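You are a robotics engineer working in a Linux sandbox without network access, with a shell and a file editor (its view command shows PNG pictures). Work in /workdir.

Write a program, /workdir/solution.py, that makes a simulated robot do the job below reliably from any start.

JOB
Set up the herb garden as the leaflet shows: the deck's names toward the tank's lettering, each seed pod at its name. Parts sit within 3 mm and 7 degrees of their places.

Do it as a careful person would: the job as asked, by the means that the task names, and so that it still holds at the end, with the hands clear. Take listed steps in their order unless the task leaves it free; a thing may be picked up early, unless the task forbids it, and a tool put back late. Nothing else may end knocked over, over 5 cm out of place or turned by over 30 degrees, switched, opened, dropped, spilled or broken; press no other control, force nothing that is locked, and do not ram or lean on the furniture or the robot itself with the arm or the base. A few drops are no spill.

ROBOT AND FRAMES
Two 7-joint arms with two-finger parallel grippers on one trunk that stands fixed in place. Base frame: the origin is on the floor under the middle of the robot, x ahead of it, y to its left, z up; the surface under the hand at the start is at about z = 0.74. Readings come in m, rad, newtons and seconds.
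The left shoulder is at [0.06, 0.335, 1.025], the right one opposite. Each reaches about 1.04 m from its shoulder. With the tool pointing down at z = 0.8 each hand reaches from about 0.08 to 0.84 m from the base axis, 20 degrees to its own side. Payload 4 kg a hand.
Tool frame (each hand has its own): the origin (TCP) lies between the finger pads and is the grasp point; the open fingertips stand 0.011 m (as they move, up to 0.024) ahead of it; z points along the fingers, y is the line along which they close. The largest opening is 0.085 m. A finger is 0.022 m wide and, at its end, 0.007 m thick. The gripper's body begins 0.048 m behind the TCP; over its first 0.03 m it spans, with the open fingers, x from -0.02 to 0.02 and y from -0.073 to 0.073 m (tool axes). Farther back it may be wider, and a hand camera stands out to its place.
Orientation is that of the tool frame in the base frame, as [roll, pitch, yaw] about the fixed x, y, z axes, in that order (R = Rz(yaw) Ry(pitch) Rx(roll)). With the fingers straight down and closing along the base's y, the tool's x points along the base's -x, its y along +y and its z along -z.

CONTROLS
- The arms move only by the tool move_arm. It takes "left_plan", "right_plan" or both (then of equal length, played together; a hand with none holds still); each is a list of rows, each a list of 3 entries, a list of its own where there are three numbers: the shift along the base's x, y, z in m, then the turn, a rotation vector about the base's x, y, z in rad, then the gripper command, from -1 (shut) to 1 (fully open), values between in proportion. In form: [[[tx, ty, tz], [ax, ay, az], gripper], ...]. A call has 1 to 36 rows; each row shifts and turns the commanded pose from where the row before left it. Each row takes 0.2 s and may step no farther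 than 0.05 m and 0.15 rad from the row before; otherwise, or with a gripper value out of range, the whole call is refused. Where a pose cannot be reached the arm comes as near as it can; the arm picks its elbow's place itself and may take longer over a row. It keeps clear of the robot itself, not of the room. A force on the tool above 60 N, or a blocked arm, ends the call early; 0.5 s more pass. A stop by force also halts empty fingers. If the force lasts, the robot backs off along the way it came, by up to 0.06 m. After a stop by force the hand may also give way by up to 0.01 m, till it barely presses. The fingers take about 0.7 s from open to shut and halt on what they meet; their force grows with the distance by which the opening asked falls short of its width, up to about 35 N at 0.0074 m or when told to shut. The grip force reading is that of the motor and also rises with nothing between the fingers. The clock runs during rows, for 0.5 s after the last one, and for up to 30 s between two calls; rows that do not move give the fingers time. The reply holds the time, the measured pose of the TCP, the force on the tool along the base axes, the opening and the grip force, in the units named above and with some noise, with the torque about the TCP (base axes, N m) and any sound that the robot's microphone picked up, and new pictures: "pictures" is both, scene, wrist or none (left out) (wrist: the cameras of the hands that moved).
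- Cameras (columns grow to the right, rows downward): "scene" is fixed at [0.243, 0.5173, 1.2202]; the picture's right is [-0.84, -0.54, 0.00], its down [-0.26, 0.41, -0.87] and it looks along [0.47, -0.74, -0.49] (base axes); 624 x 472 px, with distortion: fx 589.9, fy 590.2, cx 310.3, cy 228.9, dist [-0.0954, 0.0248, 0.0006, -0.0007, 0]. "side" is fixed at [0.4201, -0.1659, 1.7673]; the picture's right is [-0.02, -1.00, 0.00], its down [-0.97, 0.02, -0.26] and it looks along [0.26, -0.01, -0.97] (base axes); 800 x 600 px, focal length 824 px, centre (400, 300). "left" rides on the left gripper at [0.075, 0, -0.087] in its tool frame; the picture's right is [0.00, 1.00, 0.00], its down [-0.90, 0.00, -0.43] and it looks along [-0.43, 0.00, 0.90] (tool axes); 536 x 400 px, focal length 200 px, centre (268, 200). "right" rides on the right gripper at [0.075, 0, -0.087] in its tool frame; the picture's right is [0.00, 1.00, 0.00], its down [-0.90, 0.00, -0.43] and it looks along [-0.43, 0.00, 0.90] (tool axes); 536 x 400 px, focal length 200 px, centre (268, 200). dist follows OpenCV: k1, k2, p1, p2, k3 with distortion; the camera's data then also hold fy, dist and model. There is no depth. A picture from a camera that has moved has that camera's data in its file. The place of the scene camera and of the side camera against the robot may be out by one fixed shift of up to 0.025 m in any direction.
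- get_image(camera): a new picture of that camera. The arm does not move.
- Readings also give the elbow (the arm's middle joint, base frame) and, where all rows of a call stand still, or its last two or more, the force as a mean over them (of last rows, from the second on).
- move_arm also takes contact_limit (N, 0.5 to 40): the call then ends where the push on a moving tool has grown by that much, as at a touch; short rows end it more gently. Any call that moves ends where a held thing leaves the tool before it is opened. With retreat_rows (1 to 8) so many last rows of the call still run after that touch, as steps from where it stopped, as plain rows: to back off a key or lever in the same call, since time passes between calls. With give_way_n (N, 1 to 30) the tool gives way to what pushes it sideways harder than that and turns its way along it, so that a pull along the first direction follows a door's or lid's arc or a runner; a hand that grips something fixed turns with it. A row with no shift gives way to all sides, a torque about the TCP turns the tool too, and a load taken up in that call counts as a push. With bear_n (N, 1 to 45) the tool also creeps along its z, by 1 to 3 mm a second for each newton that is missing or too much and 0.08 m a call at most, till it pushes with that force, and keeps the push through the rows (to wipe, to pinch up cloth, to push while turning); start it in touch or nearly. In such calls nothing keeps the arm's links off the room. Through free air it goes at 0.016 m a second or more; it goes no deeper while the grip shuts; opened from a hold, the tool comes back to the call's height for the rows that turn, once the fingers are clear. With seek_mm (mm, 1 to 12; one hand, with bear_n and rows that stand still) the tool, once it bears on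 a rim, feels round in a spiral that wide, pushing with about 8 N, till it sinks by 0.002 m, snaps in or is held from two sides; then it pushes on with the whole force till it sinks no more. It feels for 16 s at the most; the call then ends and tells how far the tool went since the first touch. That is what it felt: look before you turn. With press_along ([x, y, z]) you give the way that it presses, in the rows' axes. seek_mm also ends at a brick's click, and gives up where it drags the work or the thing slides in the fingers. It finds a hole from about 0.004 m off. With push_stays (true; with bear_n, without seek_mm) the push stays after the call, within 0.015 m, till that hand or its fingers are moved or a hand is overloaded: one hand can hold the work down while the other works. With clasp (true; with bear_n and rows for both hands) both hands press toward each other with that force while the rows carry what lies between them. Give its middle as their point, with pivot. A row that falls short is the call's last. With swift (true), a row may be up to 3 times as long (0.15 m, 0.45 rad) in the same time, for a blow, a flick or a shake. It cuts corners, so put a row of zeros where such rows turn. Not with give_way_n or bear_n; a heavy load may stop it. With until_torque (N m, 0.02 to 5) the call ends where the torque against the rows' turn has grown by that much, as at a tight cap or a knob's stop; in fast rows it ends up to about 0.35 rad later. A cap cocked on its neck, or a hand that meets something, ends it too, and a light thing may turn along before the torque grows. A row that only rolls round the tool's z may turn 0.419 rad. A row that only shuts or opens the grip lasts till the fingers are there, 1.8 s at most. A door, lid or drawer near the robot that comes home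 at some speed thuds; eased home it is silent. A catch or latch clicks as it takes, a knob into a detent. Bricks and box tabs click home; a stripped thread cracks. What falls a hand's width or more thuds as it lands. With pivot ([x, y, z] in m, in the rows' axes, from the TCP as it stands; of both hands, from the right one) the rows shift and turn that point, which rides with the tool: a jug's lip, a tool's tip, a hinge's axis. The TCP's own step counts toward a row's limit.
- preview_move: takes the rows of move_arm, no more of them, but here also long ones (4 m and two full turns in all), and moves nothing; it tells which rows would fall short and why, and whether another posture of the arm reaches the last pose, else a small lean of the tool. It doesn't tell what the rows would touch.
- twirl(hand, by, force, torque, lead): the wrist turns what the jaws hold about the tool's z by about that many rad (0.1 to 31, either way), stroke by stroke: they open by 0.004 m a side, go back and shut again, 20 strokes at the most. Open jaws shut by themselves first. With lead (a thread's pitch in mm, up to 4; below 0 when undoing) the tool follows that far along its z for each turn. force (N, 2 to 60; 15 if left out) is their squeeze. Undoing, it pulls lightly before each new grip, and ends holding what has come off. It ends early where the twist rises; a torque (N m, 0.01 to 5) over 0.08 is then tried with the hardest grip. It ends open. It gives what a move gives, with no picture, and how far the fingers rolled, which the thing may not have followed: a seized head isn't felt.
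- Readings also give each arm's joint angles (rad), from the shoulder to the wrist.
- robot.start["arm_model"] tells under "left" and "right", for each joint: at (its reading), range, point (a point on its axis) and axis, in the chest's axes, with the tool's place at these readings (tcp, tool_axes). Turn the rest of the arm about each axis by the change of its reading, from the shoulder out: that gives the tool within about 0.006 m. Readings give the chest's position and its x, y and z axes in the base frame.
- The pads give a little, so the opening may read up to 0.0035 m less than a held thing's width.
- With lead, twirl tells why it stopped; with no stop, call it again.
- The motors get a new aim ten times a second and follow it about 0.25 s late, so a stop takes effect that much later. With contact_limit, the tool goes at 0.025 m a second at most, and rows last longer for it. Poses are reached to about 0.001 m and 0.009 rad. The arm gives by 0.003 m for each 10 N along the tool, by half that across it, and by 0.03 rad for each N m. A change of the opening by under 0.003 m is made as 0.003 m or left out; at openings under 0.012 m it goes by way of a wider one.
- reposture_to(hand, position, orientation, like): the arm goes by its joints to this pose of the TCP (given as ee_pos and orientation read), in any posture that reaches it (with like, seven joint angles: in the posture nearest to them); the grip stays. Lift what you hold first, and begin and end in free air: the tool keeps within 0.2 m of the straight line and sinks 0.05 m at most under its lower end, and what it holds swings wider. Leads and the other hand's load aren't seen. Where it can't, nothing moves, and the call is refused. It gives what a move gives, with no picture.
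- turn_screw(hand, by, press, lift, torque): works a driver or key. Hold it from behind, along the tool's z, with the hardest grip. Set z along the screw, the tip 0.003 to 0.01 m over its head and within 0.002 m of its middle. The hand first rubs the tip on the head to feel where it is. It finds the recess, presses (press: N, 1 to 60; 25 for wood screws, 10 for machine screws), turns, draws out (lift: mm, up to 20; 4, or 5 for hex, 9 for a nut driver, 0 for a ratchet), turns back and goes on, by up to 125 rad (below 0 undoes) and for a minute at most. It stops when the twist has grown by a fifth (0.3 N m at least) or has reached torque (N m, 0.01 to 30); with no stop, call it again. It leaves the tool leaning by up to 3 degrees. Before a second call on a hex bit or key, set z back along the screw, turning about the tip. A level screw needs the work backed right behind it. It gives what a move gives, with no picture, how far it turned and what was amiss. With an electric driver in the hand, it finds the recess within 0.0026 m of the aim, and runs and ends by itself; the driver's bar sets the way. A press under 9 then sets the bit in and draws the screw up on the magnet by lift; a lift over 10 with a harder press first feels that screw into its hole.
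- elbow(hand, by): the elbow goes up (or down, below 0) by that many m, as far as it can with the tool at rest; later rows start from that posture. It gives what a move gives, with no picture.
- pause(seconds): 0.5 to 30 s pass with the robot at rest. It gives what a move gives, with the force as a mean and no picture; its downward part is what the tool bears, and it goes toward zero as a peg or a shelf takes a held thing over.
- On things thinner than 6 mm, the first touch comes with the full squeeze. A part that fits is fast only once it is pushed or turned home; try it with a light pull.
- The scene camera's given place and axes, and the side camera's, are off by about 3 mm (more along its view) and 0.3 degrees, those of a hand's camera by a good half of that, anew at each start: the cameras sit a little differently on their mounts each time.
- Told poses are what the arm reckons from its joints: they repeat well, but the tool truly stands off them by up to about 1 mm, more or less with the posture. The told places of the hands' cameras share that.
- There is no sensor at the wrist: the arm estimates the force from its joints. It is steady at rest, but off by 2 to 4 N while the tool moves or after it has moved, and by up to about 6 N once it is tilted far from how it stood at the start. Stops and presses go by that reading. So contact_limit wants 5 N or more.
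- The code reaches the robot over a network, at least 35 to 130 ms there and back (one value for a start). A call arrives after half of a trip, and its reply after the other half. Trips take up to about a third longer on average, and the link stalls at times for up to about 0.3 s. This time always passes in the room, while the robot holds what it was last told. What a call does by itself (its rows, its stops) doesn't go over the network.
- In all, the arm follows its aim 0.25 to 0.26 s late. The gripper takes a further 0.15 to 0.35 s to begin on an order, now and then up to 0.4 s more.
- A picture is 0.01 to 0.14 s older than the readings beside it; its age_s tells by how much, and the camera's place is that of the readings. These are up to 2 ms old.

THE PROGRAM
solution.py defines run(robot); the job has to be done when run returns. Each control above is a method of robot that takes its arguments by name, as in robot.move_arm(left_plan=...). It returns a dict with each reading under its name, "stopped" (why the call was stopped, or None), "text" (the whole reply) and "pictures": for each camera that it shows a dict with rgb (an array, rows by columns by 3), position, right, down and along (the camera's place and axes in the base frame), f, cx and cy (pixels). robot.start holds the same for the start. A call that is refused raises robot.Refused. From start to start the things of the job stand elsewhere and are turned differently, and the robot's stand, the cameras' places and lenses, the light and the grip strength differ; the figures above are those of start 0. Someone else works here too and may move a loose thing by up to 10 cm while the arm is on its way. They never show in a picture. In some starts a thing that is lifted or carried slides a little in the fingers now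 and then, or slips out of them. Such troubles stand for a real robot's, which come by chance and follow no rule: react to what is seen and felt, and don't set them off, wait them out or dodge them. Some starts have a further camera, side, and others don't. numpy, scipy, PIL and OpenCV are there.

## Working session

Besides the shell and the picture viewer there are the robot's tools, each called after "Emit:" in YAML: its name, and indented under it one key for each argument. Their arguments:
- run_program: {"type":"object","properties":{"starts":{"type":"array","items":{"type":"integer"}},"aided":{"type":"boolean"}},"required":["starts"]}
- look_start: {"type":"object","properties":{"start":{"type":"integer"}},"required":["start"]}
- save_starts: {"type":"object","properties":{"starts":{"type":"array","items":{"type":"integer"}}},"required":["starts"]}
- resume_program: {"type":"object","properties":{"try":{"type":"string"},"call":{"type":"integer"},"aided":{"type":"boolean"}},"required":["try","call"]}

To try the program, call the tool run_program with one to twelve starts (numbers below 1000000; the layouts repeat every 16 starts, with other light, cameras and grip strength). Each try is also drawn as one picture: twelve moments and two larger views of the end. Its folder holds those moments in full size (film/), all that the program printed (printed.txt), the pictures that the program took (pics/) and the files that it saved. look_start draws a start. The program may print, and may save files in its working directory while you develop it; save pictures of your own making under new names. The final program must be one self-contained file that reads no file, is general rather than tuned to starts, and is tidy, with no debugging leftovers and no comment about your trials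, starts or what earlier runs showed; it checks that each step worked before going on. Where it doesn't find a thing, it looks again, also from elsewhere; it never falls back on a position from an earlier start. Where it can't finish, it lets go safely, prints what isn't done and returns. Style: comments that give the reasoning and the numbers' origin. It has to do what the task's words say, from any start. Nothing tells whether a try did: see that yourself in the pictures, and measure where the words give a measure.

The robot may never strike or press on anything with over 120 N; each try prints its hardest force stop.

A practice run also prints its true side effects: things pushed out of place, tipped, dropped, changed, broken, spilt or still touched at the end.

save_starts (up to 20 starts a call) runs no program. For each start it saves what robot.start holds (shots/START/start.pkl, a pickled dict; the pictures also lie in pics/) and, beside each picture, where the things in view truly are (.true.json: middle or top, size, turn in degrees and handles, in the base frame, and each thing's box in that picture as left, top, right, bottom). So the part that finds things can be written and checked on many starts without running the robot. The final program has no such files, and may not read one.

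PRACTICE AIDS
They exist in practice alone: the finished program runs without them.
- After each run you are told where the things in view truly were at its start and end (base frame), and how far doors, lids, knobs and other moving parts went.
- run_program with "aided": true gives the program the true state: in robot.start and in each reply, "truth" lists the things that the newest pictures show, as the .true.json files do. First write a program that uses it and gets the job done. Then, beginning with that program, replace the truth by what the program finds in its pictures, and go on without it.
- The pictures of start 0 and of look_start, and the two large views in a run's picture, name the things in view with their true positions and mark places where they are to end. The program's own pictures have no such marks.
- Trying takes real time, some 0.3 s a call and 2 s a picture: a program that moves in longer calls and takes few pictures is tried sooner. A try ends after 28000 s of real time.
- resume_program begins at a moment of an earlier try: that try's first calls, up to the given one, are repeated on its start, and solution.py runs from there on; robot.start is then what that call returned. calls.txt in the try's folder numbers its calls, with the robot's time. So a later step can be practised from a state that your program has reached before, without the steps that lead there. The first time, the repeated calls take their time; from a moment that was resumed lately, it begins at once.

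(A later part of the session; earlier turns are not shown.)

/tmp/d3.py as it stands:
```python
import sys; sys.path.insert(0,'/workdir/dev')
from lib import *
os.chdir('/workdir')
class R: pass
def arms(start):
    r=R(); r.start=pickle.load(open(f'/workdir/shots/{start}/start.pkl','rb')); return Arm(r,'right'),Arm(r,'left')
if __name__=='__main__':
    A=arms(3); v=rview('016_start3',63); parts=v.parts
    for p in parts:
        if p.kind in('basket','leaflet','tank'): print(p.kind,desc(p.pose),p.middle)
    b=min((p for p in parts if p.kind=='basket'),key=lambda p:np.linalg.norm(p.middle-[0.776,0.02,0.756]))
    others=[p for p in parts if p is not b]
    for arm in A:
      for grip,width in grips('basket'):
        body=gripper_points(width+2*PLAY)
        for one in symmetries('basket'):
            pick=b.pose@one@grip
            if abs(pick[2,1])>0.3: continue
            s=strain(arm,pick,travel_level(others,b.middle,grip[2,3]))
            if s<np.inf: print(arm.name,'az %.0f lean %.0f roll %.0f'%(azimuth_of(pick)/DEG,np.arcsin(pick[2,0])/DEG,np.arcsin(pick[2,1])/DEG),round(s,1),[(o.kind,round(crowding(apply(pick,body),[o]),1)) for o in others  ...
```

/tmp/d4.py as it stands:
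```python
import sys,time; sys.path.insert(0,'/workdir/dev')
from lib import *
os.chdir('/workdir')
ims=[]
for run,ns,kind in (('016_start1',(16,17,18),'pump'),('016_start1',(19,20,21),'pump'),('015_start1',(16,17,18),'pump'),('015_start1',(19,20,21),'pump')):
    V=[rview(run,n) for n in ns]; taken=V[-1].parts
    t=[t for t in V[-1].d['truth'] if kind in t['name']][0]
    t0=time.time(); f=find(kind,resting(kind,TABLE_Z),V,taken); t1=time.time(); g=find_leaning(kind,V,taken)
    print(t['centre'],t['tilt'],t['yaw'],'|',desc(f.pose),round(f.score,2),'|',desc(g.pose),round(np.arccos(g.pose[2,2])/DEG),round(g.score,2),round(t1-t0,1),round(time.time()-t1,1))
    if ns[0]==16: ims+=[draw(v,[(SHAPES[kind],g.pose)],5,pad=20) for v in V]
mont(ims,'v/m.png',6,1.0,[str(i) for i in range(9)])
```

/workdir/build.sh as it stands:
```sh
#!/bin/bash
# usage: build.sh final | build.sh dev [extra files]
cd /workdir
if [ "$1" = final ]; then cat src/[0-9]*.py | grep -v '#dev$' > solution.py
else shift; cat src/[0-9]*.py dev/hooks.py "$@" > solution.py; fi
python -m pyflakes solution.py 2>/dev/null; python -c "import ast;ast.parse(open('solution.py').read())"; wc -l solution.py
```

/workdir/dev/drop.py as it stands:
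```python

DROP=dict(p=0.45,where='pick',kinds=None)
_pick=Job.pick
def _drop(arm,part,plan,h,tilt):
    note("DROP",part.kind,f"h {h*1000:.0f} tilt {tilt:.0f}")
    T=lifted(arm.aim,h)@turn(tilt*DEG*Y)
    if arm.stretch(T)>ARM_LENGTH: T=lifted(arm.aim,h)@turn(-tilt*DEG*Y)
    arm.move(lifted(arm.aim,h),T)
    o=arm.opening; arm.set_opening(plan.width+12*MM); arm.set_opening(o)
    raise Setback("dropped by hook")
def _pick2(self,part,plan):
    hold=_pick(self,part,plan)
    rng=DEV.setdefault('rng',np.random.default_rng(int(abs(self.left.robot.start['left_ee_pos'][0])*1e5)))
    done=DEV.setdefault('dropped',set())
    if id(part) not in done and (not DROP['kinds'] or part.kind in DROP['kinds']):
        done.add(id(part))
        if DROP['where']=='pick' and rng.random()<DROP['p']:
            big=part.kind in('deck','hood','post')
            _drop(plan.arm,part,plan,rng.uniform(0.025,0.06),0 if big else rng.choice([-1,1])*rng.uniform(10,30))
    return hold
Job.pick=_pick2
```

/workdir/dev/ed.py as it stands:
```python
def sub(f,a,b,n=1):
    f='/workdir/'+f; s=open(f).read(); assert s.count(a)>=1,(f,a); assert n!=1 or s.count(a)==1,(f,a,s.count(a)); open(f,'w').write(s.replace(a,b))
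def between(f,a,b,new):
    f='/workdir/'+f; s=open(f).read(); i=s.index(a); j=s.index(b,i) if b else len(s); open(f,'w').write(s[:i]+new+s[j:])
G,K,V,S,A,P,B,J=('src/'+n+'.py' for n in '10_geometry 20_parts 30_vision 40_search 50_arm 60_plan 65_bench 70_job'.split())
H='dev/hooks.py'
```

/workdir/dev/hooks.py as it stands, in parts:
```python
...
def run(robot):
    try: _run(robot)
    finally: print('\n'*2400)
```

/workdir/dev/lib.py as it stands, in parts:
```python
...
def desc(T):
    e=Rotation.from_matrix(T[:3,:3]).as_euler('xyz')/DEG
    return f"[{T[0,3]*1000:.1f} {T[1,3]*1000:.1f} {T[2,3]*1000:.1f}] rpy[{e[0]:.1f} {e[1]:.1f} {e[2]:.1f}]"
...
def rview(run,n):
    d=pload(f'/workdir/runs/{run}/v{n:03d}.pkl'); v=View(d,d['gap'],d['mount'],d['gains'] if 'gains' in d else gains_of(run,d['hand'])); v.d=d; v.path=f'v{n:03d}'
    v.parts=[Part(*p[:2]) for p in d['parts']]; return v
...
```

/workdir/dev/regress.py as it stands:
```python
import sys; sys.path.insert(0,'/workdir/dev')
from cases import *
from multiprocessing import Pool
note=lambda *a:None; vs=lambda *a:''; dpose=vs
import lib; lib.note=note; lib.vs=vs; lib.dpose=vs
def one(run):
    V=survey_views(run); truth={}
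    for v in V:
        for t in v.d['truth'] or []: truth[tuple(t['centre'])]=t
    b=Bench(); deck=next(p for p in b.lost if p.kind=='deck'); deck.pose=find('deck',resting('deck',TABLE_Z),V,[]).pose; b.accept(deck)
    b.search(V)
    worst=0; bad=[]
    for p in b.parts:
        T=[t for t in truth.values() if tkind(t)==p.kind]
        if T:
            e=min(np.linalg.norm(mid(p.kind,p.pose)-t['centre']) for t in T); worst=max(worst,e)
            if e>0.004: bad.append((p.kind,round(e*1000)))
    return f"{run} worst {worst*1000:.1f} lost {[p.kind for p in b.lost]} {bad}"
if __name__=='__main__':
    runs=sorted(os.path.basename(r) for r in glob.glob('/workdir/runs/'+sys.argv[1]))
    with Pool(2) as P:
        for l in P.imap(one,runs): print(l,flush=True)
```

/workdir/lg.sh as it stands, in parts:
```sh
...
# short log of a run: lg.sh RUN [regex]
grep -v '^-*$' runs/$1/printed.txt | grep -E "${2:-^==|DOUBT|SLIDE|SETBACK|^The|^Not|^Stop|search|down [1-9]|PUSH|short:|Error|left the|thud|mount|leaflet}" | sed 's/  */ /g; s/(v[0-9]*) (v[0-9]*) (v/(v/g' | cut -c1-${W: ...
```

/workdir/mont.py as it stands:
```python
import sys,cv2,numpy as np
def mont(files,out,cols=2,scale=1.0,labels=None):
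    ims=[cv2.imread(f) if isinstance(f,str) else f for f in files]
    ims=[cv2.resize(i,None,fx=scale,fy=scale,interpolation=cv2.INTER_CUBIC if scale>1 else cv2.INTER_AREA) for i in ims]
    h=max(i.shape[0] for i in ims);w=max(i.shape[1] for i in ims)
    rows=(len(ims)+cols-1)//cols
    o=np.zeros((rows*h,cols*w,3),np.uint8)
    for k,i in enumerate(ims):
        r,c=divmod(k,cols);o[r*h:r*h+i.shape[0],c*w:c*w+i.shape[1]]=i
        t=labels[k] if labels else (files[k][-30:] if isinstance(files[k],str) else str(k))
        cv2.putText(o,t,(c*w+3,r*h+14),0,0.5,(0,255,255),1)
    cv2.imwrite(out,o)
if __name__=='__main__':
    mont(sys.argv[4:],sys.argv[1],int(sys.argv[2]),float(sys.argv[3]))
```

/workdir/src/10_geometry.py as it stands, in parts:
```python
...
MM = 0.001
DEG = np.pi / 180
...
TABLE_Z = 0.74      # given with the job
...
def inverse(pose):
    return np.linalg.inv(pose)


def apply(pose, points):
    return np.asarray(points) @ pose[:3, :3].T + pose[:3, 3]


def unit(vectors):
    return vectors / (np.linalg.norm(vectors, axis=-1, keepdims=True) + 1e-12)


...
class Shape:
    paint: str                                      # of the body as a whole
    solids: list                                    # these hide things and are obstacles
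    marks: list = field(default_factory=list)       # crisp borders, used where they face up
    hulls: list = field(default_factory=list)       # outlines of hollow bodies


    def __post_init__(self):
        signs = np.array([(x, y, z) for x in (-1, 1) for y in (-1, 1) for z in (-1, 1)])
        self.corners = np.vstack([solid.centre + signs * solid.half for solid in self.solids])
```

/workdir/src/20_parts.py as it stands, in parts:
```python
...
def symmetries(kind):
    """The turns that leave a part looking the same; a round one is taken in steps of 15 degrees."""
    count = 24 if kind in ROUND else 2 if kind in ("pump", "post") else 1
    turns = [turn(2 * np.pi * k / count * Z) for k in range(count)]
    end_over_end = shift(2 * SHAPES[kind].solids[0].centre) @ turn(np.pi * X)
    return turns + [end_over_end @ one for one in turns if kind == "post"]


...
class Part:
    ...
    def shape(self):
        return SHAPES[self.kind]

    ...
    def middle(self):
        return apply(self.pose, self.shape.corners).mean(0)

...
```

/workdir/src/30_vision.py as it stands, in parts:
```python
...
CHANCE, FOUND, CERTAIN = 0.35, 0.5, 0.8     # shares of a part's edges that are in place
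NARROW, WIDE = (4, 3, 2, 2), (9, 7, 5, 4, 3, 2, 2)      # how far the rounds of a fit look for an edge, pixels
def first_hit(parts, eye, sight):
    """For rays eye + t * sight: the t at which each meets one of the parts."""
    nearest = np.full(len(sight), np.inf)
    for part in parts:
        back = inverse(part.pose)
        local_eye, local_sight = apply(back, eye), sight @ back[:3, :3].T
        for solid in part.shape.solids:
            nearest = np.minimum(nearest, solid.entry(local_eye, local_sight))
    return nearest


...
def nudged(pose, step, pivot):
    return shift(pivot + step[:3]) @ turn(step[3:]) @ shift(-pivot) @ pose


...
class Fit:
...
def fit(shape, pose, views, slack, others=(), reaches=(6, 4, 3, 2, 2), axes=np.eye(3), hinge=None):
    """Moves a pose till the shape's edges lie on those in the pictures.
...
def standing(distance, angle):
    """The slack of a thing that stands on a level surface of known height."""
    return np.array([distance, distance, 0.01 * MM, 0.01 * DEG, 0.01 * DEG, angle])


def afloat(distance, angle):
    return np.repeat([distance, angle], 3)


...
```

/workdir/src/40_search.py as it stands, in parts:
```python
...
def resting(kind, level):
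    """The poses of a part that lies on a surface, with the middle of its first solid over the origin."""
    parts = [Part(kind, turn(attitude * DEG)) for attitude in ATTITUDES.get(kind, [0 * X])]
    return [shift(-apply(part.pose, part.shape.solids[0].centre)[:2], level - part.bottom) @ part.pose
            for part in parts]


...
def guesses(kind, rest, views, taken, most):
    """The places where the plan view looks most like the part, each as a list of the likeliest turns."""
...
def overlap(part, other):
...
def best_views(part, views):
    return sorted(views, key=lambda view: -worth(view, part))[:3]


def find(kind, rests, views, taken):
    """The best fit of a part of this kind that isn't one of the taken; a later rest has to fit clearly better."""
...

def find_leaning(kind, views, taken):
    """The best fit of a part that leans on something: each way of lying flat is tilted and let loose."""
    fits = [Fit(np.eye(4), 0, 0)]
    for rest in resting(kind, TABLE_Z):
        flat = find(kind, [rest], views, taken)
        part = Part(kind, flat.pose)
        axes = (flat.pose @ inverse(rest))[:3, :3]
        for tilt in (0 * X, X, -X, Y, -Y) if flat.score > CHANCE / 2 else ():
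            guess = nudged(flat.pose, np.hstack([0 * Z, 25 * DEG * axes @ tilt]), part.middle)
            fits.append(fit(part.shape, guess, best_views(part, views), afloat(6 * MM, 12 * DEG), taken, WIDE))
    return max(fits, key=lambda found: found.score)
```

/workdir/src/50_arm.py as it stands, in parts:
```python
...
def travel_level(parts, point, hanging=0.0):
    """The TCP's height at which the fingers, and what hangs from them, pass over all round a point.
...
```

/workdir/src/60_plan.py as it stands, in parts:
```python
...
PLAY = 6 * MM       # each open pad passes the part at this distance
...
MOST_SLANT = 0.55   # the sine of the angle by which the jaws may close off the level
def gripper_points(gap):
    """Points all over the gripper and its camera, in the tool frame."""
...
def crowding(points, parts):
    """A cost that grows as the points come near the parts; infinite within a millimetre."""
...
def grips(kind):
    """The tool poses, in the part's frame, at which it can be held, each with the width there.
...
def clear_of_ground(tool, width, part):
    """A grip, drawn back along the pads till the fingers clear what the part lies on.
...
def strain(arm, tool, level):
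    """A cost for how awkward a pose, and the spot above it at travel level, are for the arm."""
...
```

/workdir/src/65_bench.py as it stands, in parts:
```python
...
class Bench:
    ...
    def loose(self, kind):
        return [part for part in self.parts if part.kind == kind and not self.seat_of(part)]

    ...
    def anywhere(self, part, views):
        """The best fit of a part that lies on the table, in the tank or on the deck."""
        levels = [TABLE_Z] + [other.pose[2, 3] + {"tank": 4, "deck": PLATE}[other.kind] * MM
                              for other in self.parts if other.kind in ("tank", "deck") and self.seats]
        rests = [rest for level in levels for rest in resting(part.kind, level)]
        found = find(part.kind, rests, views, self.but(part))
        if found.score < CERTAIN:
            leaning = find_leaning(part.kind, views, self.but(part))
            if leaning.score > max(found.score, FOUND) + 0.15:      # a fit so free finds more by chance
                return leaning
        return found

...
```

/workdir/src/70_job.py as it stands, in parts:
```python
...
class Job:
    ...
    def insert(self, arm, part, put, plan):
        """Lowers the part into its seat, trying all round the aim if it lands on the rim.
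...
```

View /workdir/v/m.png

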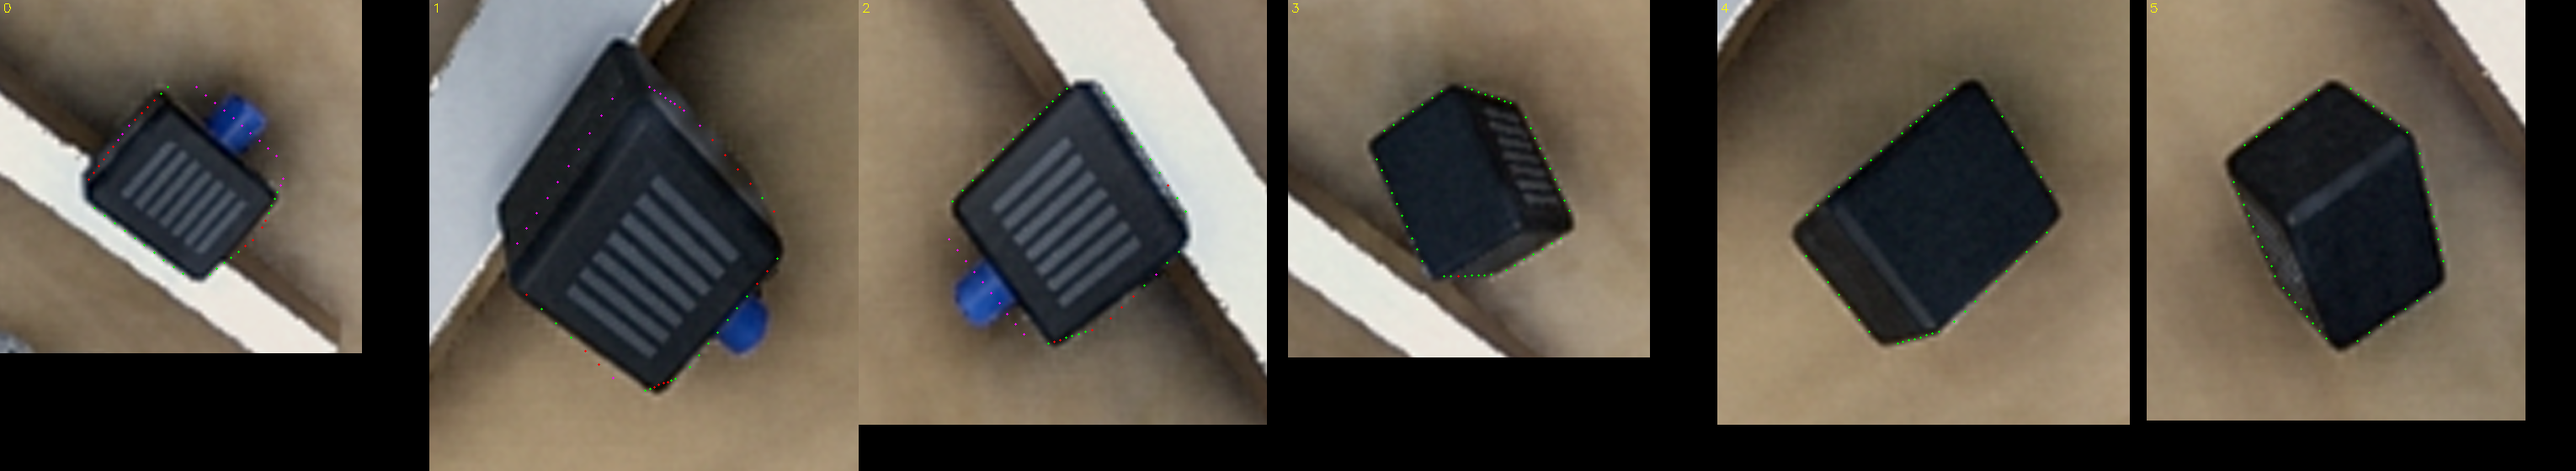

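```bash
cd /workdir && python - <<'E'
import sys; sys.path.insert(0,'dev')
from ed import *
between(S,'def find_leaning(',None,'''def find_leaning(kind, views, taken):
    """The best fit of a part that leans on something: each way of lying flat is tilted and let loose."""
    fits = [Fit(np.eye(4), 0, 0)]
    for rest in resting(kind, TABLE_Z):
        for guess in sum(guesses(kind, rest, views, taken, 2), []):
            axes = (guess.pose @ inverse(rest))[:3, :3]
            for tilt in (0 * X, X, -X, Y, -Y):
                pose = nudged(guess.pose, np.hstack([3 * MM * Z, 25 * DEG * axes @ tilt]), guess.middle)
                fits.append(fit(guess.shape, pose, best_views(guess, views), afloat(8 * MM, 12 * DEG), taken, WIDE))
    return max(fits, key=lambda found: found.score * (not any(overlap(Part(kind, found.pose), other) for other in taken)))
''')
sub(B,'''        if found.score < CERTAIN:
            leaning''','''        if found.score < FOUND + 0.15:
            leaning''')
E
python /tmp/d4.py; python - <<'E'
import sys,time; sys.path.insert(0,'/workdir/dev')
from lib import *
import cProfile,pstats
V=[rview('016_start1',n) for n in (16,17,18)]
cProfile.run("find('pump',resting('pump',TABLE_Z),V,V[-1].parts)",'/tmp/p.out')
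pstats.Stats('/tmp/p.out').sort_stats('cumtime').print_stats(14)
E
```

```text
[0.55, 0.081, 0.758] 119 -79.0 | [556.2 83.0 740.0] rpy[-0.0 -0.0 103.0] 0.28 | [570.0 85.5 771.6] rpy[-120.7 0.7 101.3] 121 0.9 8.0 11.4
[0.55, 0.081, 0.758] 119 -79.0 | [555.6 82.8 740.0] rpy[-0.0 -0.0 103.0] 0.27 | [570.2 85.2 771.2] rpy[-121.2 1.4 100.3] 121 0.88 6.2 11.7
[0.524, 0.082, 0.761] 141 94.0 | [525.8 67.3 778.7] rpy[-180.0 39.0 -85.8] 0.99 | [526.0 67.2 778.4] rpy[178.5 39.5 -86.6] 140 0.99 7.5 12.6
[0.524, 0.082, 0.761] 141 94.0 | [525.7 67.4 778.7] rpy[180.0 39.0 -85.8] 0.94 | [525.9 66.9 778.6] rpy[179.3 41.0 -86.2] 139 0.94 6.8 12.1
Sun Dec 27 08:40:13 2026    /tmp/p.out

         6992039 function calls (6991470 primitive calls) in 11.232 seconds

   Ordered by: cumulative time
   List reduced from 207 to 14 due to restriction <14>

   ncalls  tottime  percall  cumtime  percall filename:lineno(function)
        1    0.000    0.000   11.232   11.232 {built-in method builtins.exec}
        1    0.000    0.000   11.232   11.232 <string>:1(<module>)
        1    0.001    0.001   11.232   11.232 /workdir/src/40_search.py:95(find)
      113    0.013    0.000   10.260    0.091 /workdir/src/30_vision.py:225(fit)
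     2373    0.126    0.000   10.029    0.004 /workdir/src/30_vision.py:176(edge_equations)
     5879    0.152    0.000    8.655    0.001 /workdir/src/30_vision.py:117(visible_edges)
     4449    0.413    0.000    7.186    0.002 /workdir/src/30_vision.py:106(first_hit)
   196053    0.766    0.000    5.841    0.000 /workdir/src/10_geometry.py:154(entry)
   109149    1.587    0.000    3.711    0.000 /workdir/src/10_geometry.py:194(span)
   196053    1.777    0.000    3.018    0.000 /workdir/src/10_geometry.py:149(span)
   553344    1.284    0.000    1.284    0.000 {method 'reduce' of 'numpy.ufunc' objects}
     3506    0.322    0.000    0.941    0.000 /workdir/src/30_vision.py:150(find_edges)
        4    0.024    0.006    0.934    0.234 /workdir/src/40_search.py:47(guesses)
    78607    0.056    0.000    0.914    0.000 /workdir/src/10_geometry.py:29(inverse)
```

```bash
cd /workdir && python - <<'E'
import sys; sys.path.insert(0,'dev')
from ed import *
sub(V,'''    nearest = np.full(len(sight), np.inf)
    for part in parts:
        back''','''    nearest, rays = np.full(len(sight), np.inf), unit(sight)
    for part in parts:
        toward = part.pose[:3, 3] - eye
        if toward @ toward - (rays @ toward).max() ** 2 > part.shape.radius ** 2:
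            continue
        back''')
sub(G,'''hollow bodies


    def __post_init__''','''hollow or rounded bodies

    def __post_init__''')
open('/workdir/'+G,'a').write('''        self.radius = np.linalg.norm(self.corners, axis=1).max()

''')
E
python /tmp/d4.py; export OMP_NUM_THREADS=1 OPENBLAS_NUM_THREADS=1; python dev/regress.py '014_*' 2>&1 | tr '\n' ';' | sed 's/014_start//g; s/lost \[\] \[\]//g'; ./build.sh dev dev/drop.py
```

```text
[0.55, 0.081, 0.758] 119 -79.0 | [556.2 83.0 740.0] rpy[-0.0 -0.0 103.0] 0.28 | [570.0 85.5 771.6] rpy[-120.7 0.7 101.3] 121 0.9 3.4 4.6
[0.55, 0.081, 0.758] 119 -79.0 | [555.6 82.8 740.0] rpy[-0.0 -0.0 103.0] 0.27 | [570.2 85.2 771.2] rpy[-121.2 1.4 100.3] 121 0.88 2.8 4.6
[0.524, 0.082, 0.761] 141 94.0 | [525.8 67.3 778.7] rpy[-180.0 39.0 -85.8] 0.99 | [526.0 67.2 778.4] rpy[178.5 39.5 -86.6] 140 0.99 3.2 4.7
[0.524, 0.082, 0.761] 141 94.0 | [525.7 67.4 778.7] rpy[180.0 39.0 -85.8] 0.94 | [525.9 66.9 778.6] rpy[179.3 41.0 -86.2] 139 0.94 3.0 4.5
100 worst 1.4 ;101 worst 2.5 ;102 worst 1.2 ;103 worst 2.7 ;104 worst 1.3 ;105 worst 1.9 ;106 worst 1.5 ;107 worst 0.8 ;108 worst 1.2 ;109 worst 1.4 ;110 worst 1.2 ;111 worst 0.8 ;1624 solution.py
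```

Emit:
run_program:
  starts: [1,3,4,5]
  aided: true

```text
start 1: the program ran to its end; ended at 805 s after 551 calls; force stops 0; side effects: none; picture: runs/017_start1/film.png
truly, at the start (base frame, m): garden tank middle [0.71, -0.172, 0.77], turned -77.0 degrees; water pump middle [0.474, 0.069, 0.763], turned -70.0 degrees; planting deck middle [0.497, -0.164, 0.754], turned -86.0 degrees; grow basket middle [0.654, 0.032, 0.759], turned -73.0 degrees; basil pod middle [0.563, -0.444, 0.764], turned -111.0 degrees; grow dome middle [0.597, -0.363, 0.758], turned -93.0 degrees; grow basket middle [0.672, 0.116, 0.759], turned -77.0 degrees; dill pod middle [0.653, -0.372, 0.764], turned -65.0 degrees; grow dome middle [0.64, -0.435, 0.758], turned -70.0 degrees; grow basket middle [0.811, 0.065, 0.759], turned -118.0 degrees; chive pod middle [0.47, -0.335, 0.764], turned -97.0 degrees; grow dome middle [0.778, -0.364, 0.758], turned -105.0 degrees; grow basket middle [0.718, 0.052, 0.759], turned -112.0 degrees; thyme pod middle [0.542, -0.37, 0.764], turned -87.0 degrees; grow dome middle [0.71, -0.371, 0.758], turned -82.0 degrees; lamp post middle [0.582, 0.087, 0.747], turned 12.0 degrees
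truly, at the end (base frame, m): garden tank middle [0.71, -0.172, 0.77], turned -77.0 degrees; water pump middle [0.697, -0.175, 0.767], turned -77.0 degrees; planting deck middle [0.698, -0.175, 0.807], turned -77.0 degrees; grow basket middle [0.712, -0.214, 0.795], turned -45.0 degrees; basil pod middle [0.682, -0.078, 0.804], turned -86.0 degrees; grow dome middle [0.713, -0.215, 0.822], turned -80.0 degrees; grow basket middle [0.695, -0.135, 0.795], turned -50.0 degrees; dill pod middle [0.694, -0.135, 0.804], turned -51.0 degrees; grow dome middle [0.695, -0.135, 0.822], turned -42.0 degrees; grow basket middle [0.725, -0.27, 0.795], turned 179.0 degrees; chive pod middle [0.712, -0.214, 0.804], turned -86.0 degrees; grow dome middle [0.841, -0.289, 0.758], turned 26.0 degrees; grow basket middle [0.682, -0.079, 0.795], turned -112.0 degrees; thyme pod middle [0.726, -0.271, 0.804], turned -74.0 degrees; grow dome middle [0.682, -0.079, 0.822], turned -54.0 degrees; lamp post middle [0.582, 0.087, 0.747], turned 12.0 degrees
 z 0.804>
 options 0
There is no way to take the dome to its place.
Not in place: dome, post, hood

start 3: the program ran to its end; ended at 428 s after 288 calls; force stops 0; side effects: none; picture: runs/017_start3/film.png
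truly, at the start (base frame, m): garden tank middle [0.722, -0.164, 0.77], turned -93.0 degrees; water pump middle [0.531, 0.071, 0.763], turned -79.0 degrees; planting deck middle [0.562, -0.138, 0.754], turned -85.0 degrees; grow basket middle [0.668, 0.042, 0.759], turned -80.0 degrees; basil pod middle [0.46, -0.431, 0.764], turned -96.0 degrees; grow dome middle [0.626, -0.365, 0.758], turned -78.0 degrees; grow basket middle [0.66, 0.132, 0.759], turned -98.0 degrees; dill pod middle [0.565, -0.341, 0.764], turned -92.0 degrees; grow dome middle [0.616, -0.453, 0.758], turned -74.0 degrees; grow basket middle [0.762, 0.059, 0.759], turned -85.0 degrees; chive pod middle [0.511, -0.343, 0.764], turned -125.0 degrees; grow dome middle [0.77, -0.375, 0.758], turned -83.0 degrees; grow basket middle [0.777, 0.121, 0.759], turned -120.0 degrees; thyme pod middle [0.552, -0.398, 0.764], turned -102.0 degrees; grow dome middle [0.698, -0.399, 0.758], turned -104.0 degrees; lamp post middle [0.594, 0.127, 0.747], turned -11.0 degrees
truly, at the end (base frame, m): garden tank middle [0.722, -0.164, 0.77], turned -93.0 degrees; water pump middle [0.709, -0.163, 0.767], turned -93.0 degrees; planting deck middle [0.709, -0.163, 0.807], turned -93.0 degrees; grow basket middle [0.717, -0.122, 0.795], turned -69.0 degrees; basil pod middle [0.46, -0.431, 0.764], turned -96.0 degrees; grow dome middle [0.626, -0.365, 0.758], turned -78.0 degrees; grow basket middle [0.72, -0.065, 0.795], turned -115.0 degrees; dill pod middle [0.565, -0.341, 0.764], turned -92.0 degrees; grow dome middle [0.616, -0.453, 0.758], turned -74.0 degrees; grow basket middle [0.788, -0.022, 0.759], turned 120.0 degrees; chive pod middle [0.511, -0.343, 0.764], turned -125.0 degrees; grow dome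 middle [0.77, -0.375, 0.758], turned -83.0 degrees; grow basket middle [0.852, 0.034, 0.756], turned -128.0 degrees; thyme pod middle [0.552, -0.398, 0.764], turned -102.0 degrees; grow dome middle [0.698, -0.399, 0.758], turned -104.0 degrees; lamp post middle [0.598, 0.126, 0.747], turned -8.0 degrees
place.
Not in place: basket, basket, basil, dill, chive, thyme, dome, dome, dome, dome, post, hood

start 4: the program ran to its end; ended at 893 s after 517 calls; force stops 0; side effects: none; picture: runs/017_start4/film.png
truly, at the start (base frame, m): garden tank middle [0.713, -0.161, 0.77], turned -92.0 degrees; water pump middle [0.52, 0.098, 0.763], turned -82.0 degrees; planting deck middle [0.525, -0.141, 0.754], turned -95.0 degrees; grow basket middle [0.642, 0.029, 0.759], turned -82.0 degrees; basil pod middle [0.55, -0.476, 0.764], turned -121.0 degrees; grow dome middle [0.612, -0.357, 0.758], turned -104.0 degrees; grow basket middle [0.675, 0.101, 0.759], turned -105.0 degrees; dill pod middle [0.528, -0.339, 0.764], turned -90.0 degrees; grow dome middle [0.768, -0.443, 0.758], turned -80.0 degrees; grow basket middle [0.725, 0.028, 0.759], turned -103.0 degrees; chive pod middle [0.455, -0.364, 0.764], turned -100.0 degrees; grow dome middle [0.783, -0.36, 0.758], turned -96.0 degrees; grow basket middle [0.835, 0.106, 0.759], turned -81.0 degrees; thyme pod middle [0.64, -0.436, 0.764], turned -61.0 degrees; grow dome middle [0.709, -0.364, 0.758], turned -94.0 degrees; lamp post middle [0.575, 0.11, 0.747], turned 8.0 degrees
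truly, at the end (base frame, m): garden tank middle [0.713, -0.161, 0.77], turned -92.0 degrees; water pump middle [0.514, 0.116, 0.755], turned -72.0 degrees; planting deck middle [0.525, -0.141, 0.754], turned -95.0 degrees; grow basket middle [0.642, 0.029, 0.759], turned -82.0 degrees; basil pod middle [0.55, -0.476, 0.764], turned -121.0 degrees; grow dome middle [0.612, -0.357, 0.758], turned -104.0 degrees; grow basket middle [0.675, 0.101, 0.759], turned -105.0 degrees; dill pod middle [0.528, -0.339, 0.764], turned -90.0 degrees; grow dome middle [0.768, -0.443, 0.758], turned -80.0 degrees; grow basket middle [0.725, 0.028, 0.759], turned -103.0 degrees; chive pod middle [0.455, -0.364, 0.764], turned -100.0 degrees; grow dome middle [0.783, -0.36, 0.758], turned -96.0 degrees; grow basket middle [0.835, 0.106, 0.759], turned -81.0 degrees; thyme pod middle [0.64, -0.436, 0.764], turned -61.0 degrees; grow dome middle [0.709, -0.364, 0.758], turned -94.0 degrees; lamp post middle [0.581, 0.113, 0.747], turned 6.0 degrees
eck, basket, basket, basket, basket, basil, dill, chive, thyme, dome, dome, dome, dome, post, hood

start 5: the program ran to its end; ended at 1301 s after 757 calls; force stops 0; side effects: none; picture: runs/017_start5/film.png
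truly, at the start (base frame, m): garden tank middle [0.7, -0.168, 0.77], turned -97.0 degrees; water pump middle [0.466, 0.05, 0.763], turned -64.0 degrees; planting deck middle [0.5, -0.175, 0.754], turned -86.0 degrees; grow basket middle [0.647, 0.045, 0.759], turned -79.0 degrees; basil pod middle [0.466, -0.412, 0.764], turned -88.0 degrees; grow dome middle [0.61, -0.373, 0.758], turned -88.0 degrees; grow basket middle [0.797, 0.07, 0.759], turned -62.0 degrees; dill pod middle [0.54, -0.343, 0.764], turned -80.0 degrees; grow dome middle [0.578, -0.471, 0.758], turned -83.0 degrees; grow basket middle [0.714, 0.064, 0.759], turned -87.0 degrees; chive pod middle [0.439, -0.355, 0.764], turned -106.0 degrees; grow dome middle [0.773, -0.369, 0.758], turned -87.0 degrees; grow basket middle [0.646, 0.127, 0.759], turned -123.0 degrees; thyme pod middle [0.509, -0.437, 0.764], turned -90.0 degrees; grow dome middle [0.66, -0.445, 0.758], turned -83.0 degrees; lamp post middle [0.53, 0.088, 0.747], turned 7.0 degrees
truly, at the end (base frame, m): garden tank middle [0.7, -0.168, 0.77], turned -97.0 degrees; water pump middle [0.687, -0.166, 0.767], turned -98.0 degrees; planting deck middle [0.688, -0.166, 0.807], turned -97.0 degrees; grow basket middle [0.682, -0.264, 0.795], turned -101.0 degrees; basil pod middle [0.707, -0.07, 0.804], turned -46.0 degrees; grow dome middle [0.698, -0.126, 0.822], turned -110.0 degrees; grow basket middle [0.707, -0.069, 0.795], turned -84.0 degrees; dill pod middle [0.698, -0.126, 0.804], turned -71.0 degrees; grow dome middle [0.689, -0.207, 0.822], turned 66.0 degrees; grow basket middle [0.698, -0.126, 0.795], turned -63.0 degrees; chive pod middle [0.689, -0.208, 0.804], turned -86.0 degrees; grow dome middle [0.707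, -0.069, 0.822], turned -65.0 degrees; grow basket middle [0.689, -0.207, 0.795], turned 67.0 degrees; thyme pod middle [0.682, -0.264, 0.804], turned -70.0 degrees; grow dome middle [0.6, -0.511, 0.758], turned 6.0 degrees; lamp post middle [0.53, 0.088, 0.747], turned 7.0 degrees
 z 0.804>
 options 0
There is no way to take the dome to its place.
Not in place: dome, post, hood
```

```bash
cd /workdir && f(){ grep -v '^-*$' runs/017_start$1/printed.txt | sed -n '/^==/,$p' | grep -E 'DROP|DOUBT|^The|^Not|^Stop|DETOUR|short:|Error|left the|thud|search|would|down [2-9]' | grep -v "dropped by hook" | sed 's/  */ /g; s/(v[0-9]*) (v[0-9]*) (v/(v/g' | cut -c1-130; }; echo "## 1"; f 1 | tail -6; echo "## 3"; f 3 | tail -9; echo "## 5"; f 5 | tail -14;  echo "## 4"; grep -v '^-*$' runs/017_start4/printed.txt | sed -n '/^DROP/,$p' | sed 's/  */ /g' | cut -c1-170 | head -34
```

```text
## 1
== basket DETOUR left cost 4.0 az 353 lean 44 tw 27 st 0.676 -> az 330 lean 44 tw 25 st 0.458 402.4
 (v063) search basket m0.99 n65 <[-0.2 -0.4 0.4] yaw 62.2/-125 tilt 78.0/78 z 0.729>
DROP dome h 55 tilt -24
 (v098) search dome m0.86 n99 <[-0. -0.1 0.2] yaw -0.0/26 tilt 180.0/180 z 0.74>
There is no way to take the dome to its place.
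Not in place: dome, post, hood
## 3
 (v029) search deck m1.00 n387 <[-0.7 -0.4 0.5] yaw -84.4/-84 tilt 0.0/0 z 0.74>
The basket: it isn't between the fingers.
 (v040) search basket m0.95 n72 <[0.7 0.4 0.1] yaw 0.0/-119 tilt 0.0/0 z 0.74>
DROP basket h 42 tilt 16
 (v045) search basket m0.88 n66 <[0.9 0.9 0.4] yaw 50.7/-128 tilt 78.0/78 z 0.733>
DROP basket h 48 tilt 12
 (v050) search basket m0.89 n51 <[1.2 0.1 0.1] yaw 0.0/120 tilt 180.0/180 z 0.74>
There is no way to take the basket to its place.
Not in place: basket, basket, basil, dill, chive, thyme, dome, dome, dome, dome, post, hood
## 5
The dome: it left the fingers.
 (v128) search dome m0.87 n89 <[-1.4 0.9 0.2] yaw 0.0/10 tilt 180.0/180 z 0.74>
== dome DETOUR right cost 4.7 az 90 lean 45 tw 96 st 0.612 -> az 90 lean -45 tw 89 st 0.455 992.7
The dome: the jaws didn't close on it as they should.
 (v133) search dome m0.87 n89 <[-0.9 0.5 0.2] yaw -0.0/10 tilt 180.0/180 z 0.74>
== dome DETOUR right cost 4.6 az 90 lean 45 tw 96 st 0.612 -> az 90 lean -45 tw 89 st 0.455 1050.2
 (v138) search dome m0.97 n102 <[-0.5 1. -0.4] yaw -0.1/0 tilt 90.0/89 z 0.74>
 ! right 1144.5 stopped in row 4 (right hand): the held thing left the tool; the commanded pose is now the measured one []
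The dome: it left the fingers.
 (v143) search dome m0.98 n103 <[-1.2 1.2 0.2] yaw 0.0/-14 tilt 180.0/180 z 0.74>
== dome DETOUR right cost 4.4 az 120 lean 45 tw 127 st 0.659 -> az 90 lean -45 tw 87 st 0.523 1161.8
 (v148) search dome m0.93 n103 <[-1. 0.6 -0.4] yaw 0.2/1 tilt 90.0/89 z 0.731>
There is no way to take the dome to its place.
Not in place: dome, post, hood
## 4
DROP pump h 45 tilt 22
The pump: dropped by hook.
 SETBACK <[-10.8 -7.4 7.5] yaw -82.6/-83 tilt 0.0/90 z 0.74>
 (v016) (v017) (v018) search pump m0.75 n50 <[-8.6 -0.9 -3.8] yaw -83.6/-83 tilt 166.8/90 z 0.74>
 options 0
 options 4
== pump DETOUR right cost 8.0 az 96 lean 43 tw 39 st 0.587 -> az 180 lean -45 tw 125 st 0.436 149.2
 (v019) refit pump m1.00 n39 [-2.3 0.7 -0. ][ 0. -0. 0.3] <[-10.9 -0.3 -3.8] yaw -83.3/-83 tilt 166.8/90 z 0.74>
 ! right 157.7 TOUCH7 []
 ! right 159.8 TOUCH2 []
The pump: the fingers met something.
 SETBACK <[-9.9 -1.3 -3.8] yaw -83.3/-84 tilt 166.8/90 z 0.74>
 (v020) (v021) (v022) search pump m0.73 n45 <[-7.9 -1.4 -6.7] yaw 95.3/-85 tilt 177.9/90 z 0.74>
 options 0
 options 4
== pump DETOUR right cost 4.7 az 95 lean 45 tw 37 st 0.524 -> az 180 lean -45 tw 125 st 0.436 203.4
 (v023) refit pump m0.76 n50 [0.3 1.2 0. ][ 0. -0. -0.1] <[-7.6 -0.2 -6.7] yaw -84.9/-85 tilt 177.9/90 z 0.74>
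 ! right 213.7 TOUCH9 []
 ! right 215.9 TOUCH3 []
 ! right 218.3 TOUCH3 []
 ! right 220.6 TOUCH2 []
 ! right 222.6 TOUCH2 []
The pump: the fingers met something.
 SETBACK <[ -1.6 -14.2 -6.7] yaw -84.9/-67 tilt 177.9/90 z 0.74>
 (v024) (v025) (v026) search pump m0.87 n70 <[-0.3 -0.8 0. ] yaw 113.2/-67 tilt 90.0/90 z 0.74>
 options 0
 options 8
== pump DETOUR left cost 4.8 az 23 lean -38 tw 62 st 0.668 -> az 90 lean 52 tw 126 st 0.607 245.5
 (v027) refit pump m0.72 n70 [-0.6 0. 0. ][-0. 0. 0.1] <[-0.9 -0.8 0. ] yaw -66.7/-67 tilt 90.0/90 z 0.74>
 DOUBT post m0.09 n94 <[-6.4 -3.5 -0. ] yaw 7.5/6 tilt 90.0/90 z 0.74>
The pump: things aren't where they were.
 SETBACK <[-0.9 -0.8 0. ] yaw -66.7/-67 tilt 90.0/90 z 0.74>
 (v028) (v029) (v030) search pump m0.32 n40 <[ 19.9 -146. 7.5] yaw -4.3/-67 tilt 0.0/90 z 0.74>
 search post m0.75 n94 <[-0.5 -0.5 -0. ] yaw 5.4/6 tilt 90.0/90 z 0.74>
```

```bash
cd /workdir && grep -v '^-*$' runs/017_start5/printed.txt | grep -B7 -m1 "The dome: it left" | cut -c1-150; cat > /tmp/d5.py <<'E'
import sys,time; sys.path.insert(0,'/workdir/dev'); sys.path.insert(0,'/tmp')
from d3 import *
def why(run,n,kind,near):
    A=arms(int(run.split('start')[1])%16); v=rview(run,n); parts=v.parts
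    b=min((p for p in parts if p.kind==kind),key=lambda p:np.linalg.norm(p.middle[:2]-near))
    print(run,desc(b.pose),b.middle)
    others=[p for p in parts if p is not b]; k=0; block={}
    for arm in A:
      for grip,width in grips(kind):
        body=gripper_points(width+2*PLAY)
        for one in symmetries(kind):
            pick=b.pose@one@grip
            if abs(pick[2,1])>MOST_SLANT: continue
            s=strain(arm,pick,travel_level(others,b.middle,grip[2,3]))
            if s==np.inf: continue
            pick=clear_of_ground(pick,width,b)
            bad=tuple(o.kind for o in others if crowding(apply(pick,body),[o])==np.inf) if pick is not None else 'ground'
            block.setdefault((arm.name,bad),[]).append(int(round(np.arccos(-grip[2,2])/DEG)))
    for k,l in block.items(): print('  ',k,len(l),sorted(set(l)))
if __name__=='__main__':
    import glob
    last=lambda r:len(glob.glob(f'runs/{r}/v*.pkl'))-1
    why('017_start5',last('017_start5'),'dome',[0.6,-0.511])
    why('017_start1',last('017_start1'),'dome',[0.841,-0.289])
    why('017_start3',last('017_start3'),'basket',[0.852,0.034])
E
python /tmp/d5.py; cat > /tmp/d6.py <<'E'
import sys; sys.path.insert(0,'/workdir/dev')
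from lib import *
os.chdir('/workdir')
ims=[]
for ns in ((16,17,18),(28,29,30)):
    V=[rview('017_start4',n) for n in ns]; taken=V[-1].parts; ims+=[v.rgb[:,:,::-1].astype(np.uint8) for v in V]
    t=[t for t in V[-1].d['truth'] if 'pump' in t['name']][0]; print(t['centre'],t['yaw'])
    rest=resting('pump',TABLE_Z)[1]
    for k,turns in enumerate(guesses('pump',rest,V,taken,8)):
        if np.linalg.norm(turns[0].middle-t['centre'])>0.04: continue
        for g in turns:
            f=fit(g.shape,g.pose,best_views(g,V),standing(10*MM,10*DEG),taken,WIDE)
            print(k,(g.middle-t['centre'])*1000,desc(g.pose)[-12:],'->',(Part('pump',f.pose).middle-t['centre'])*1000,desc(f.pose)[-12:],round(f.match,2),round(f.count))
mont(ims,'v/m.png',3,1.0,[str(i) for i in range(9)])
E
python /tmp/d6.py
```

```text
 options 0
 options 14
== dome DETOUR right cost 4.6 az 90 lean 45 tw 96 st 0.611 -> az 90 lean -45 tw 89 st 0.455 930.9
  (v124) refit dome m1.00 n72 [0.7 0.3 0. ][ 0. -0. -0.] <[-0.5 0.7 0.2] yaw -90.0/10 tilt 180.0/180 z 0.74>
  (v125) refit dome m0.57 n62 [-0.1 -0.4 0. ][ 0. 0. -0.] <[-0.6 0.2 0.2] yaw -90.0/10 tilt 180.0/180 z 0.74>
 gap 0.0429 3.9
   ! right 972.5 stopped in row 2 (right hand): the held thing left the tool; the commanded pose is now the measured one []
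The dome: it left the fingers.
017_start5 [687.8 -207.1 804.0] rpy[0.0 0.0 -67.5] [ 0.6878 -0.2071  0.8271]
   ('right', ('basket', 'dome')) 1 [52]
   ('right', ()) 170 [0, 6, 12, 18, 24, 30, 38, 45, 52]
   ('right', ('deck',)) 84 [0, 6, 12, 18, 24, 30, 38, 45, 52]
   ('right', ('dome',)) 1 [45]
   ('left', ('basket', 'dome')) 1 [52]
   ('left', ()) 15 [30, 38, 45, 52]
   ('left', ('deck',)) 24 [30, 38, 45, 52]
   ('left', ('dome',)) 1 [45]
017_start1 [841.0 -289.1 776.3] rpy[-180.0 0.0 -0.0] [ 0.841  -0.2891  0.7532]
   ('right', ('deck', 'tank')) 4 [135]
   ('right', ('deck', 'tank', 'basket')) 2 [135]
   ('right', ('deck', 'tank', 'thyme', 'basket')) 2 [135]
   ('right', ('deck', 'tank', 'thyme', 'dome', 'basket')) 1 [135]
   ('right', ('deck', 'tank', 'dome', 'basket')) 2 [135]
   ('right', ('deck', 'tank', 'basket', 'thyme', 'dome', 'basket')) 1 [135]
   ('right', ('deck', 'tank', 'basket', 'chive', 'dome', 'basket')) 1 [135]
   ('right', ('deck', 'tank', 'basket', 'dome', 'basket')) 1 [135]
017_start3 [838.5 46.7 752.4] rpy[78.0 -0.0 50.7] [0.8563 0.0321 0.7573]
   ('right', 'ground') 2 [122]
   ('right', ('leaflet', 'basket')) 4 [98, 110]
   ('left', ('leaflet',)) 4 [110, 122]
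   ('left', ('leaflet', 'basket')) 1 [110]
   ('left', 'ground') 1 [122]
[0.531, 0.106, 0.755] -83.0
0 [-4.0883 -6.8667 -0.    ] .0 0.0 15.0] -> [ -1.8984 -14.039    0.    ] .0 -0.0 7.6] 0.31 66
0 [-8.3052 -6.3936 -0.    ] 0 0.0 -22.5] -> [ -8.3993 -11.184    0.    ] 0 -0.0 -9.2] 0.24 70
0 [-8.955 -3.955 -0.   ] 0 0.0 -45.0] -> [-7.2532 -5.0221  0.    ]  -0.0 -35.8] 0.18 70
0 [-10.8486   3.9252  -0.    ]  0.0 -142.5] -> [-4.9472  8.1807  0.    ]  0.0 -172.0] 0.31 67
[0.524, 0.121, 0.755] -67.0
1 [ 7.6948 -9.3936 -0.    ] 0 0.0 -22.5] -> [  1.5915 -12.2152   0.    ] 0 0.0 -30.1] 0.12 71
1 [12.   -4.25 -0.  ] 0.0 0.0 0.0] -> [ 11.1429 -10.077   -0.    ] 0 -0.0 -9.2] 0.09 72
1 [7.6948 5.3936 0.    ]  0.0 -157.5] -> [-6.481   5.9431  0.    ] -0.0 -156.5] 0.34 71
1 [ 9.    3.25 -0.  ] 0 0.0 180.0] -> [-6.4103  5.9307  0.    ] -0.0 -156.9] 0.34 71
```

View /workdir/v/m.png

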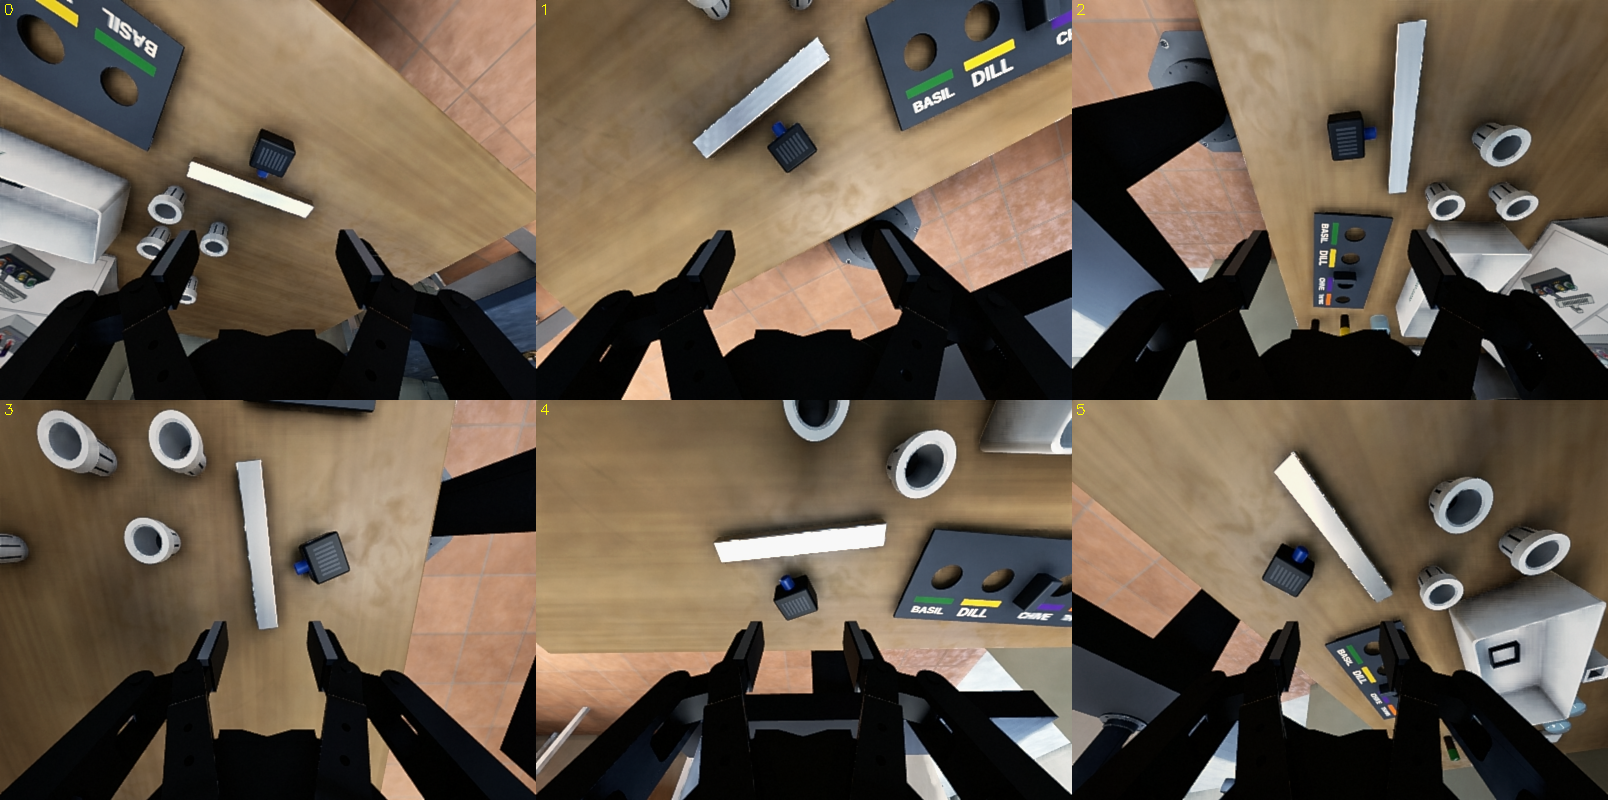

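```bash
cd /workdir && grep -h -B2 -A2 "left the tool" runs/01[4-7]_*/printed.txt | grep -E "gap|left the tool|SETBACK|DROP" | sed 's/; the commanded pose is now the measured one//; s/  */ /g' | cut -c1-130; grep -h -A3 "^== dome" runs/014_*/printed.txt | grep " gap" | sort | uniq -c | sort -k4 -n | awk '{printf "%s/%s ",$3,$4}'; echo; grep -n -B3 -A3 "546\.[0-9]" runs/014_start101/calls.txt | cut -c1-260
```

```text
 gap 0.0423 5.9
 ! right 546.4 stopped in row 1 (right hand): the held thing left the tool []
 SETBACK <[ 0.2 1.1 -13.5] yaw 30.0/-83 tilt 0.0/0 z 0.754>
 gap 0.022 26.6
 ! right 648.2 stopped in row 4 (right hand): the held thing left the tool []
 SETBACK <[ 0.2 1.2 -0. ] yaw -171.6/7 tilt 90.0/90 z 0.74>
 gap 0.022 26.6
 ! right 684.8 stopped in row 6 (right hand): the held thing left the tool []
 SETBACK <[-3.4 10.1 -0. ] yaw -173.4/6 tilt 90.0/90 z 0.74>
 gap 0.0367 25.6
DROP basket h 42 tilt 16
 ! left 246.8 stopped in row 4 (left hand): the held thing left the tool []
 SETBACK <[-35. 11.1 3.1] yaw -15.0/-111 tilt 0.0/78 z 0.729>
 gap 0.042 19.7
DROP dome h 34 tilt 19
 ! right 826.7 stopped in row 4 (right hand): the held thing left the tool []
 SETBACK <[ 12.3 -24.6 0.5] yaw 90.0/-104 tilt 0.0/0 z 0.74>
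 gap 0.0355 20.9
 ! left 407.1 stopped in row 4 (left hand): the held thing left the tool []
 SETBACK <[-3.9 -2. -2.6] yaw 47.5/-73 tilt 78.0/0 z 0.74>
 gap 0.0368 20.4
 ! left 445.3 stopped in row 6 (left hand): the held thing left the tool []
 SETBACK <[-48.7 32.2 -6.9] yaw -0.0/175 tilt 0.0/121 z 0.738>
 gap 0.04 43.9
 ! right 103.9 stopped in row 5 (right hand): the held thing left the tool []
 SETBACK <[ 4.6 3.4 -0.5] yaw -64.6/-65 tilt 0.0/0 z 0.74>
 ! right 690.9 stopped in row 1 (right hand): the held thing left the tool []
 gap 0.0422 5.2
 gap 0.0429 3.9
 ! right 972.5 stopped in row 2 (right hand): the held thing left the tool []
 SETBACK <[ -0.6 0.2 -15.8] yaw -90.0/10 tilt 180.0/179 z 0.755>
 gap 0.0422 13.6
 ! right 1144.5 stopped in row 4 (right hand): the held thing left the tool []
 SETBACK <[ 7.1 53.4 1.6] yaw 58.2/-14 tilt 90.0/171 z 0.738>
0.0428/3.1 0.0427/3.2 0.0428/3.2 0.0432/3.3 0.0428/3.5 0.0427/3.8 0.0431/3.8 0.0428/3.8 0.0432/4.1 0.0429/4.2 0.0428/4.4 0.0428/4.5 0.0429/4.6 0.0428/4.7 0.0427/4.9 0.0422/5.0 0.0429/5.0 0.0424/5.1 0.0427/5.1 0.0427/5.2 0.0428/5.5 0.0429/5.5 0.0427/5.7 0.0428/5.8 0.0423/5.8 0.0423/5.9 0.0428/6.1 0.0422/6.2 0.0428/6.5 0.0422/6.6 0.0422/6.7 0.0427/7.2 0.0429/7.2 0.0429/7.3 0.0422/7.5 0.0423/7.7 0.0423/7.9 0.0423/8.0 0.0423/8.1 0.0423/8.4 0.0425/10.2 0.0422/12.4 
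383-383 542.8 s move_arm
384-384 543.6 s move_arm
385-385 545.7 s move_arm
386:386 546.4 s move_arm
387-387 547.8 s move_arm
388-388 555.6 s move_arm
389-389 556.8 s move_arm
```

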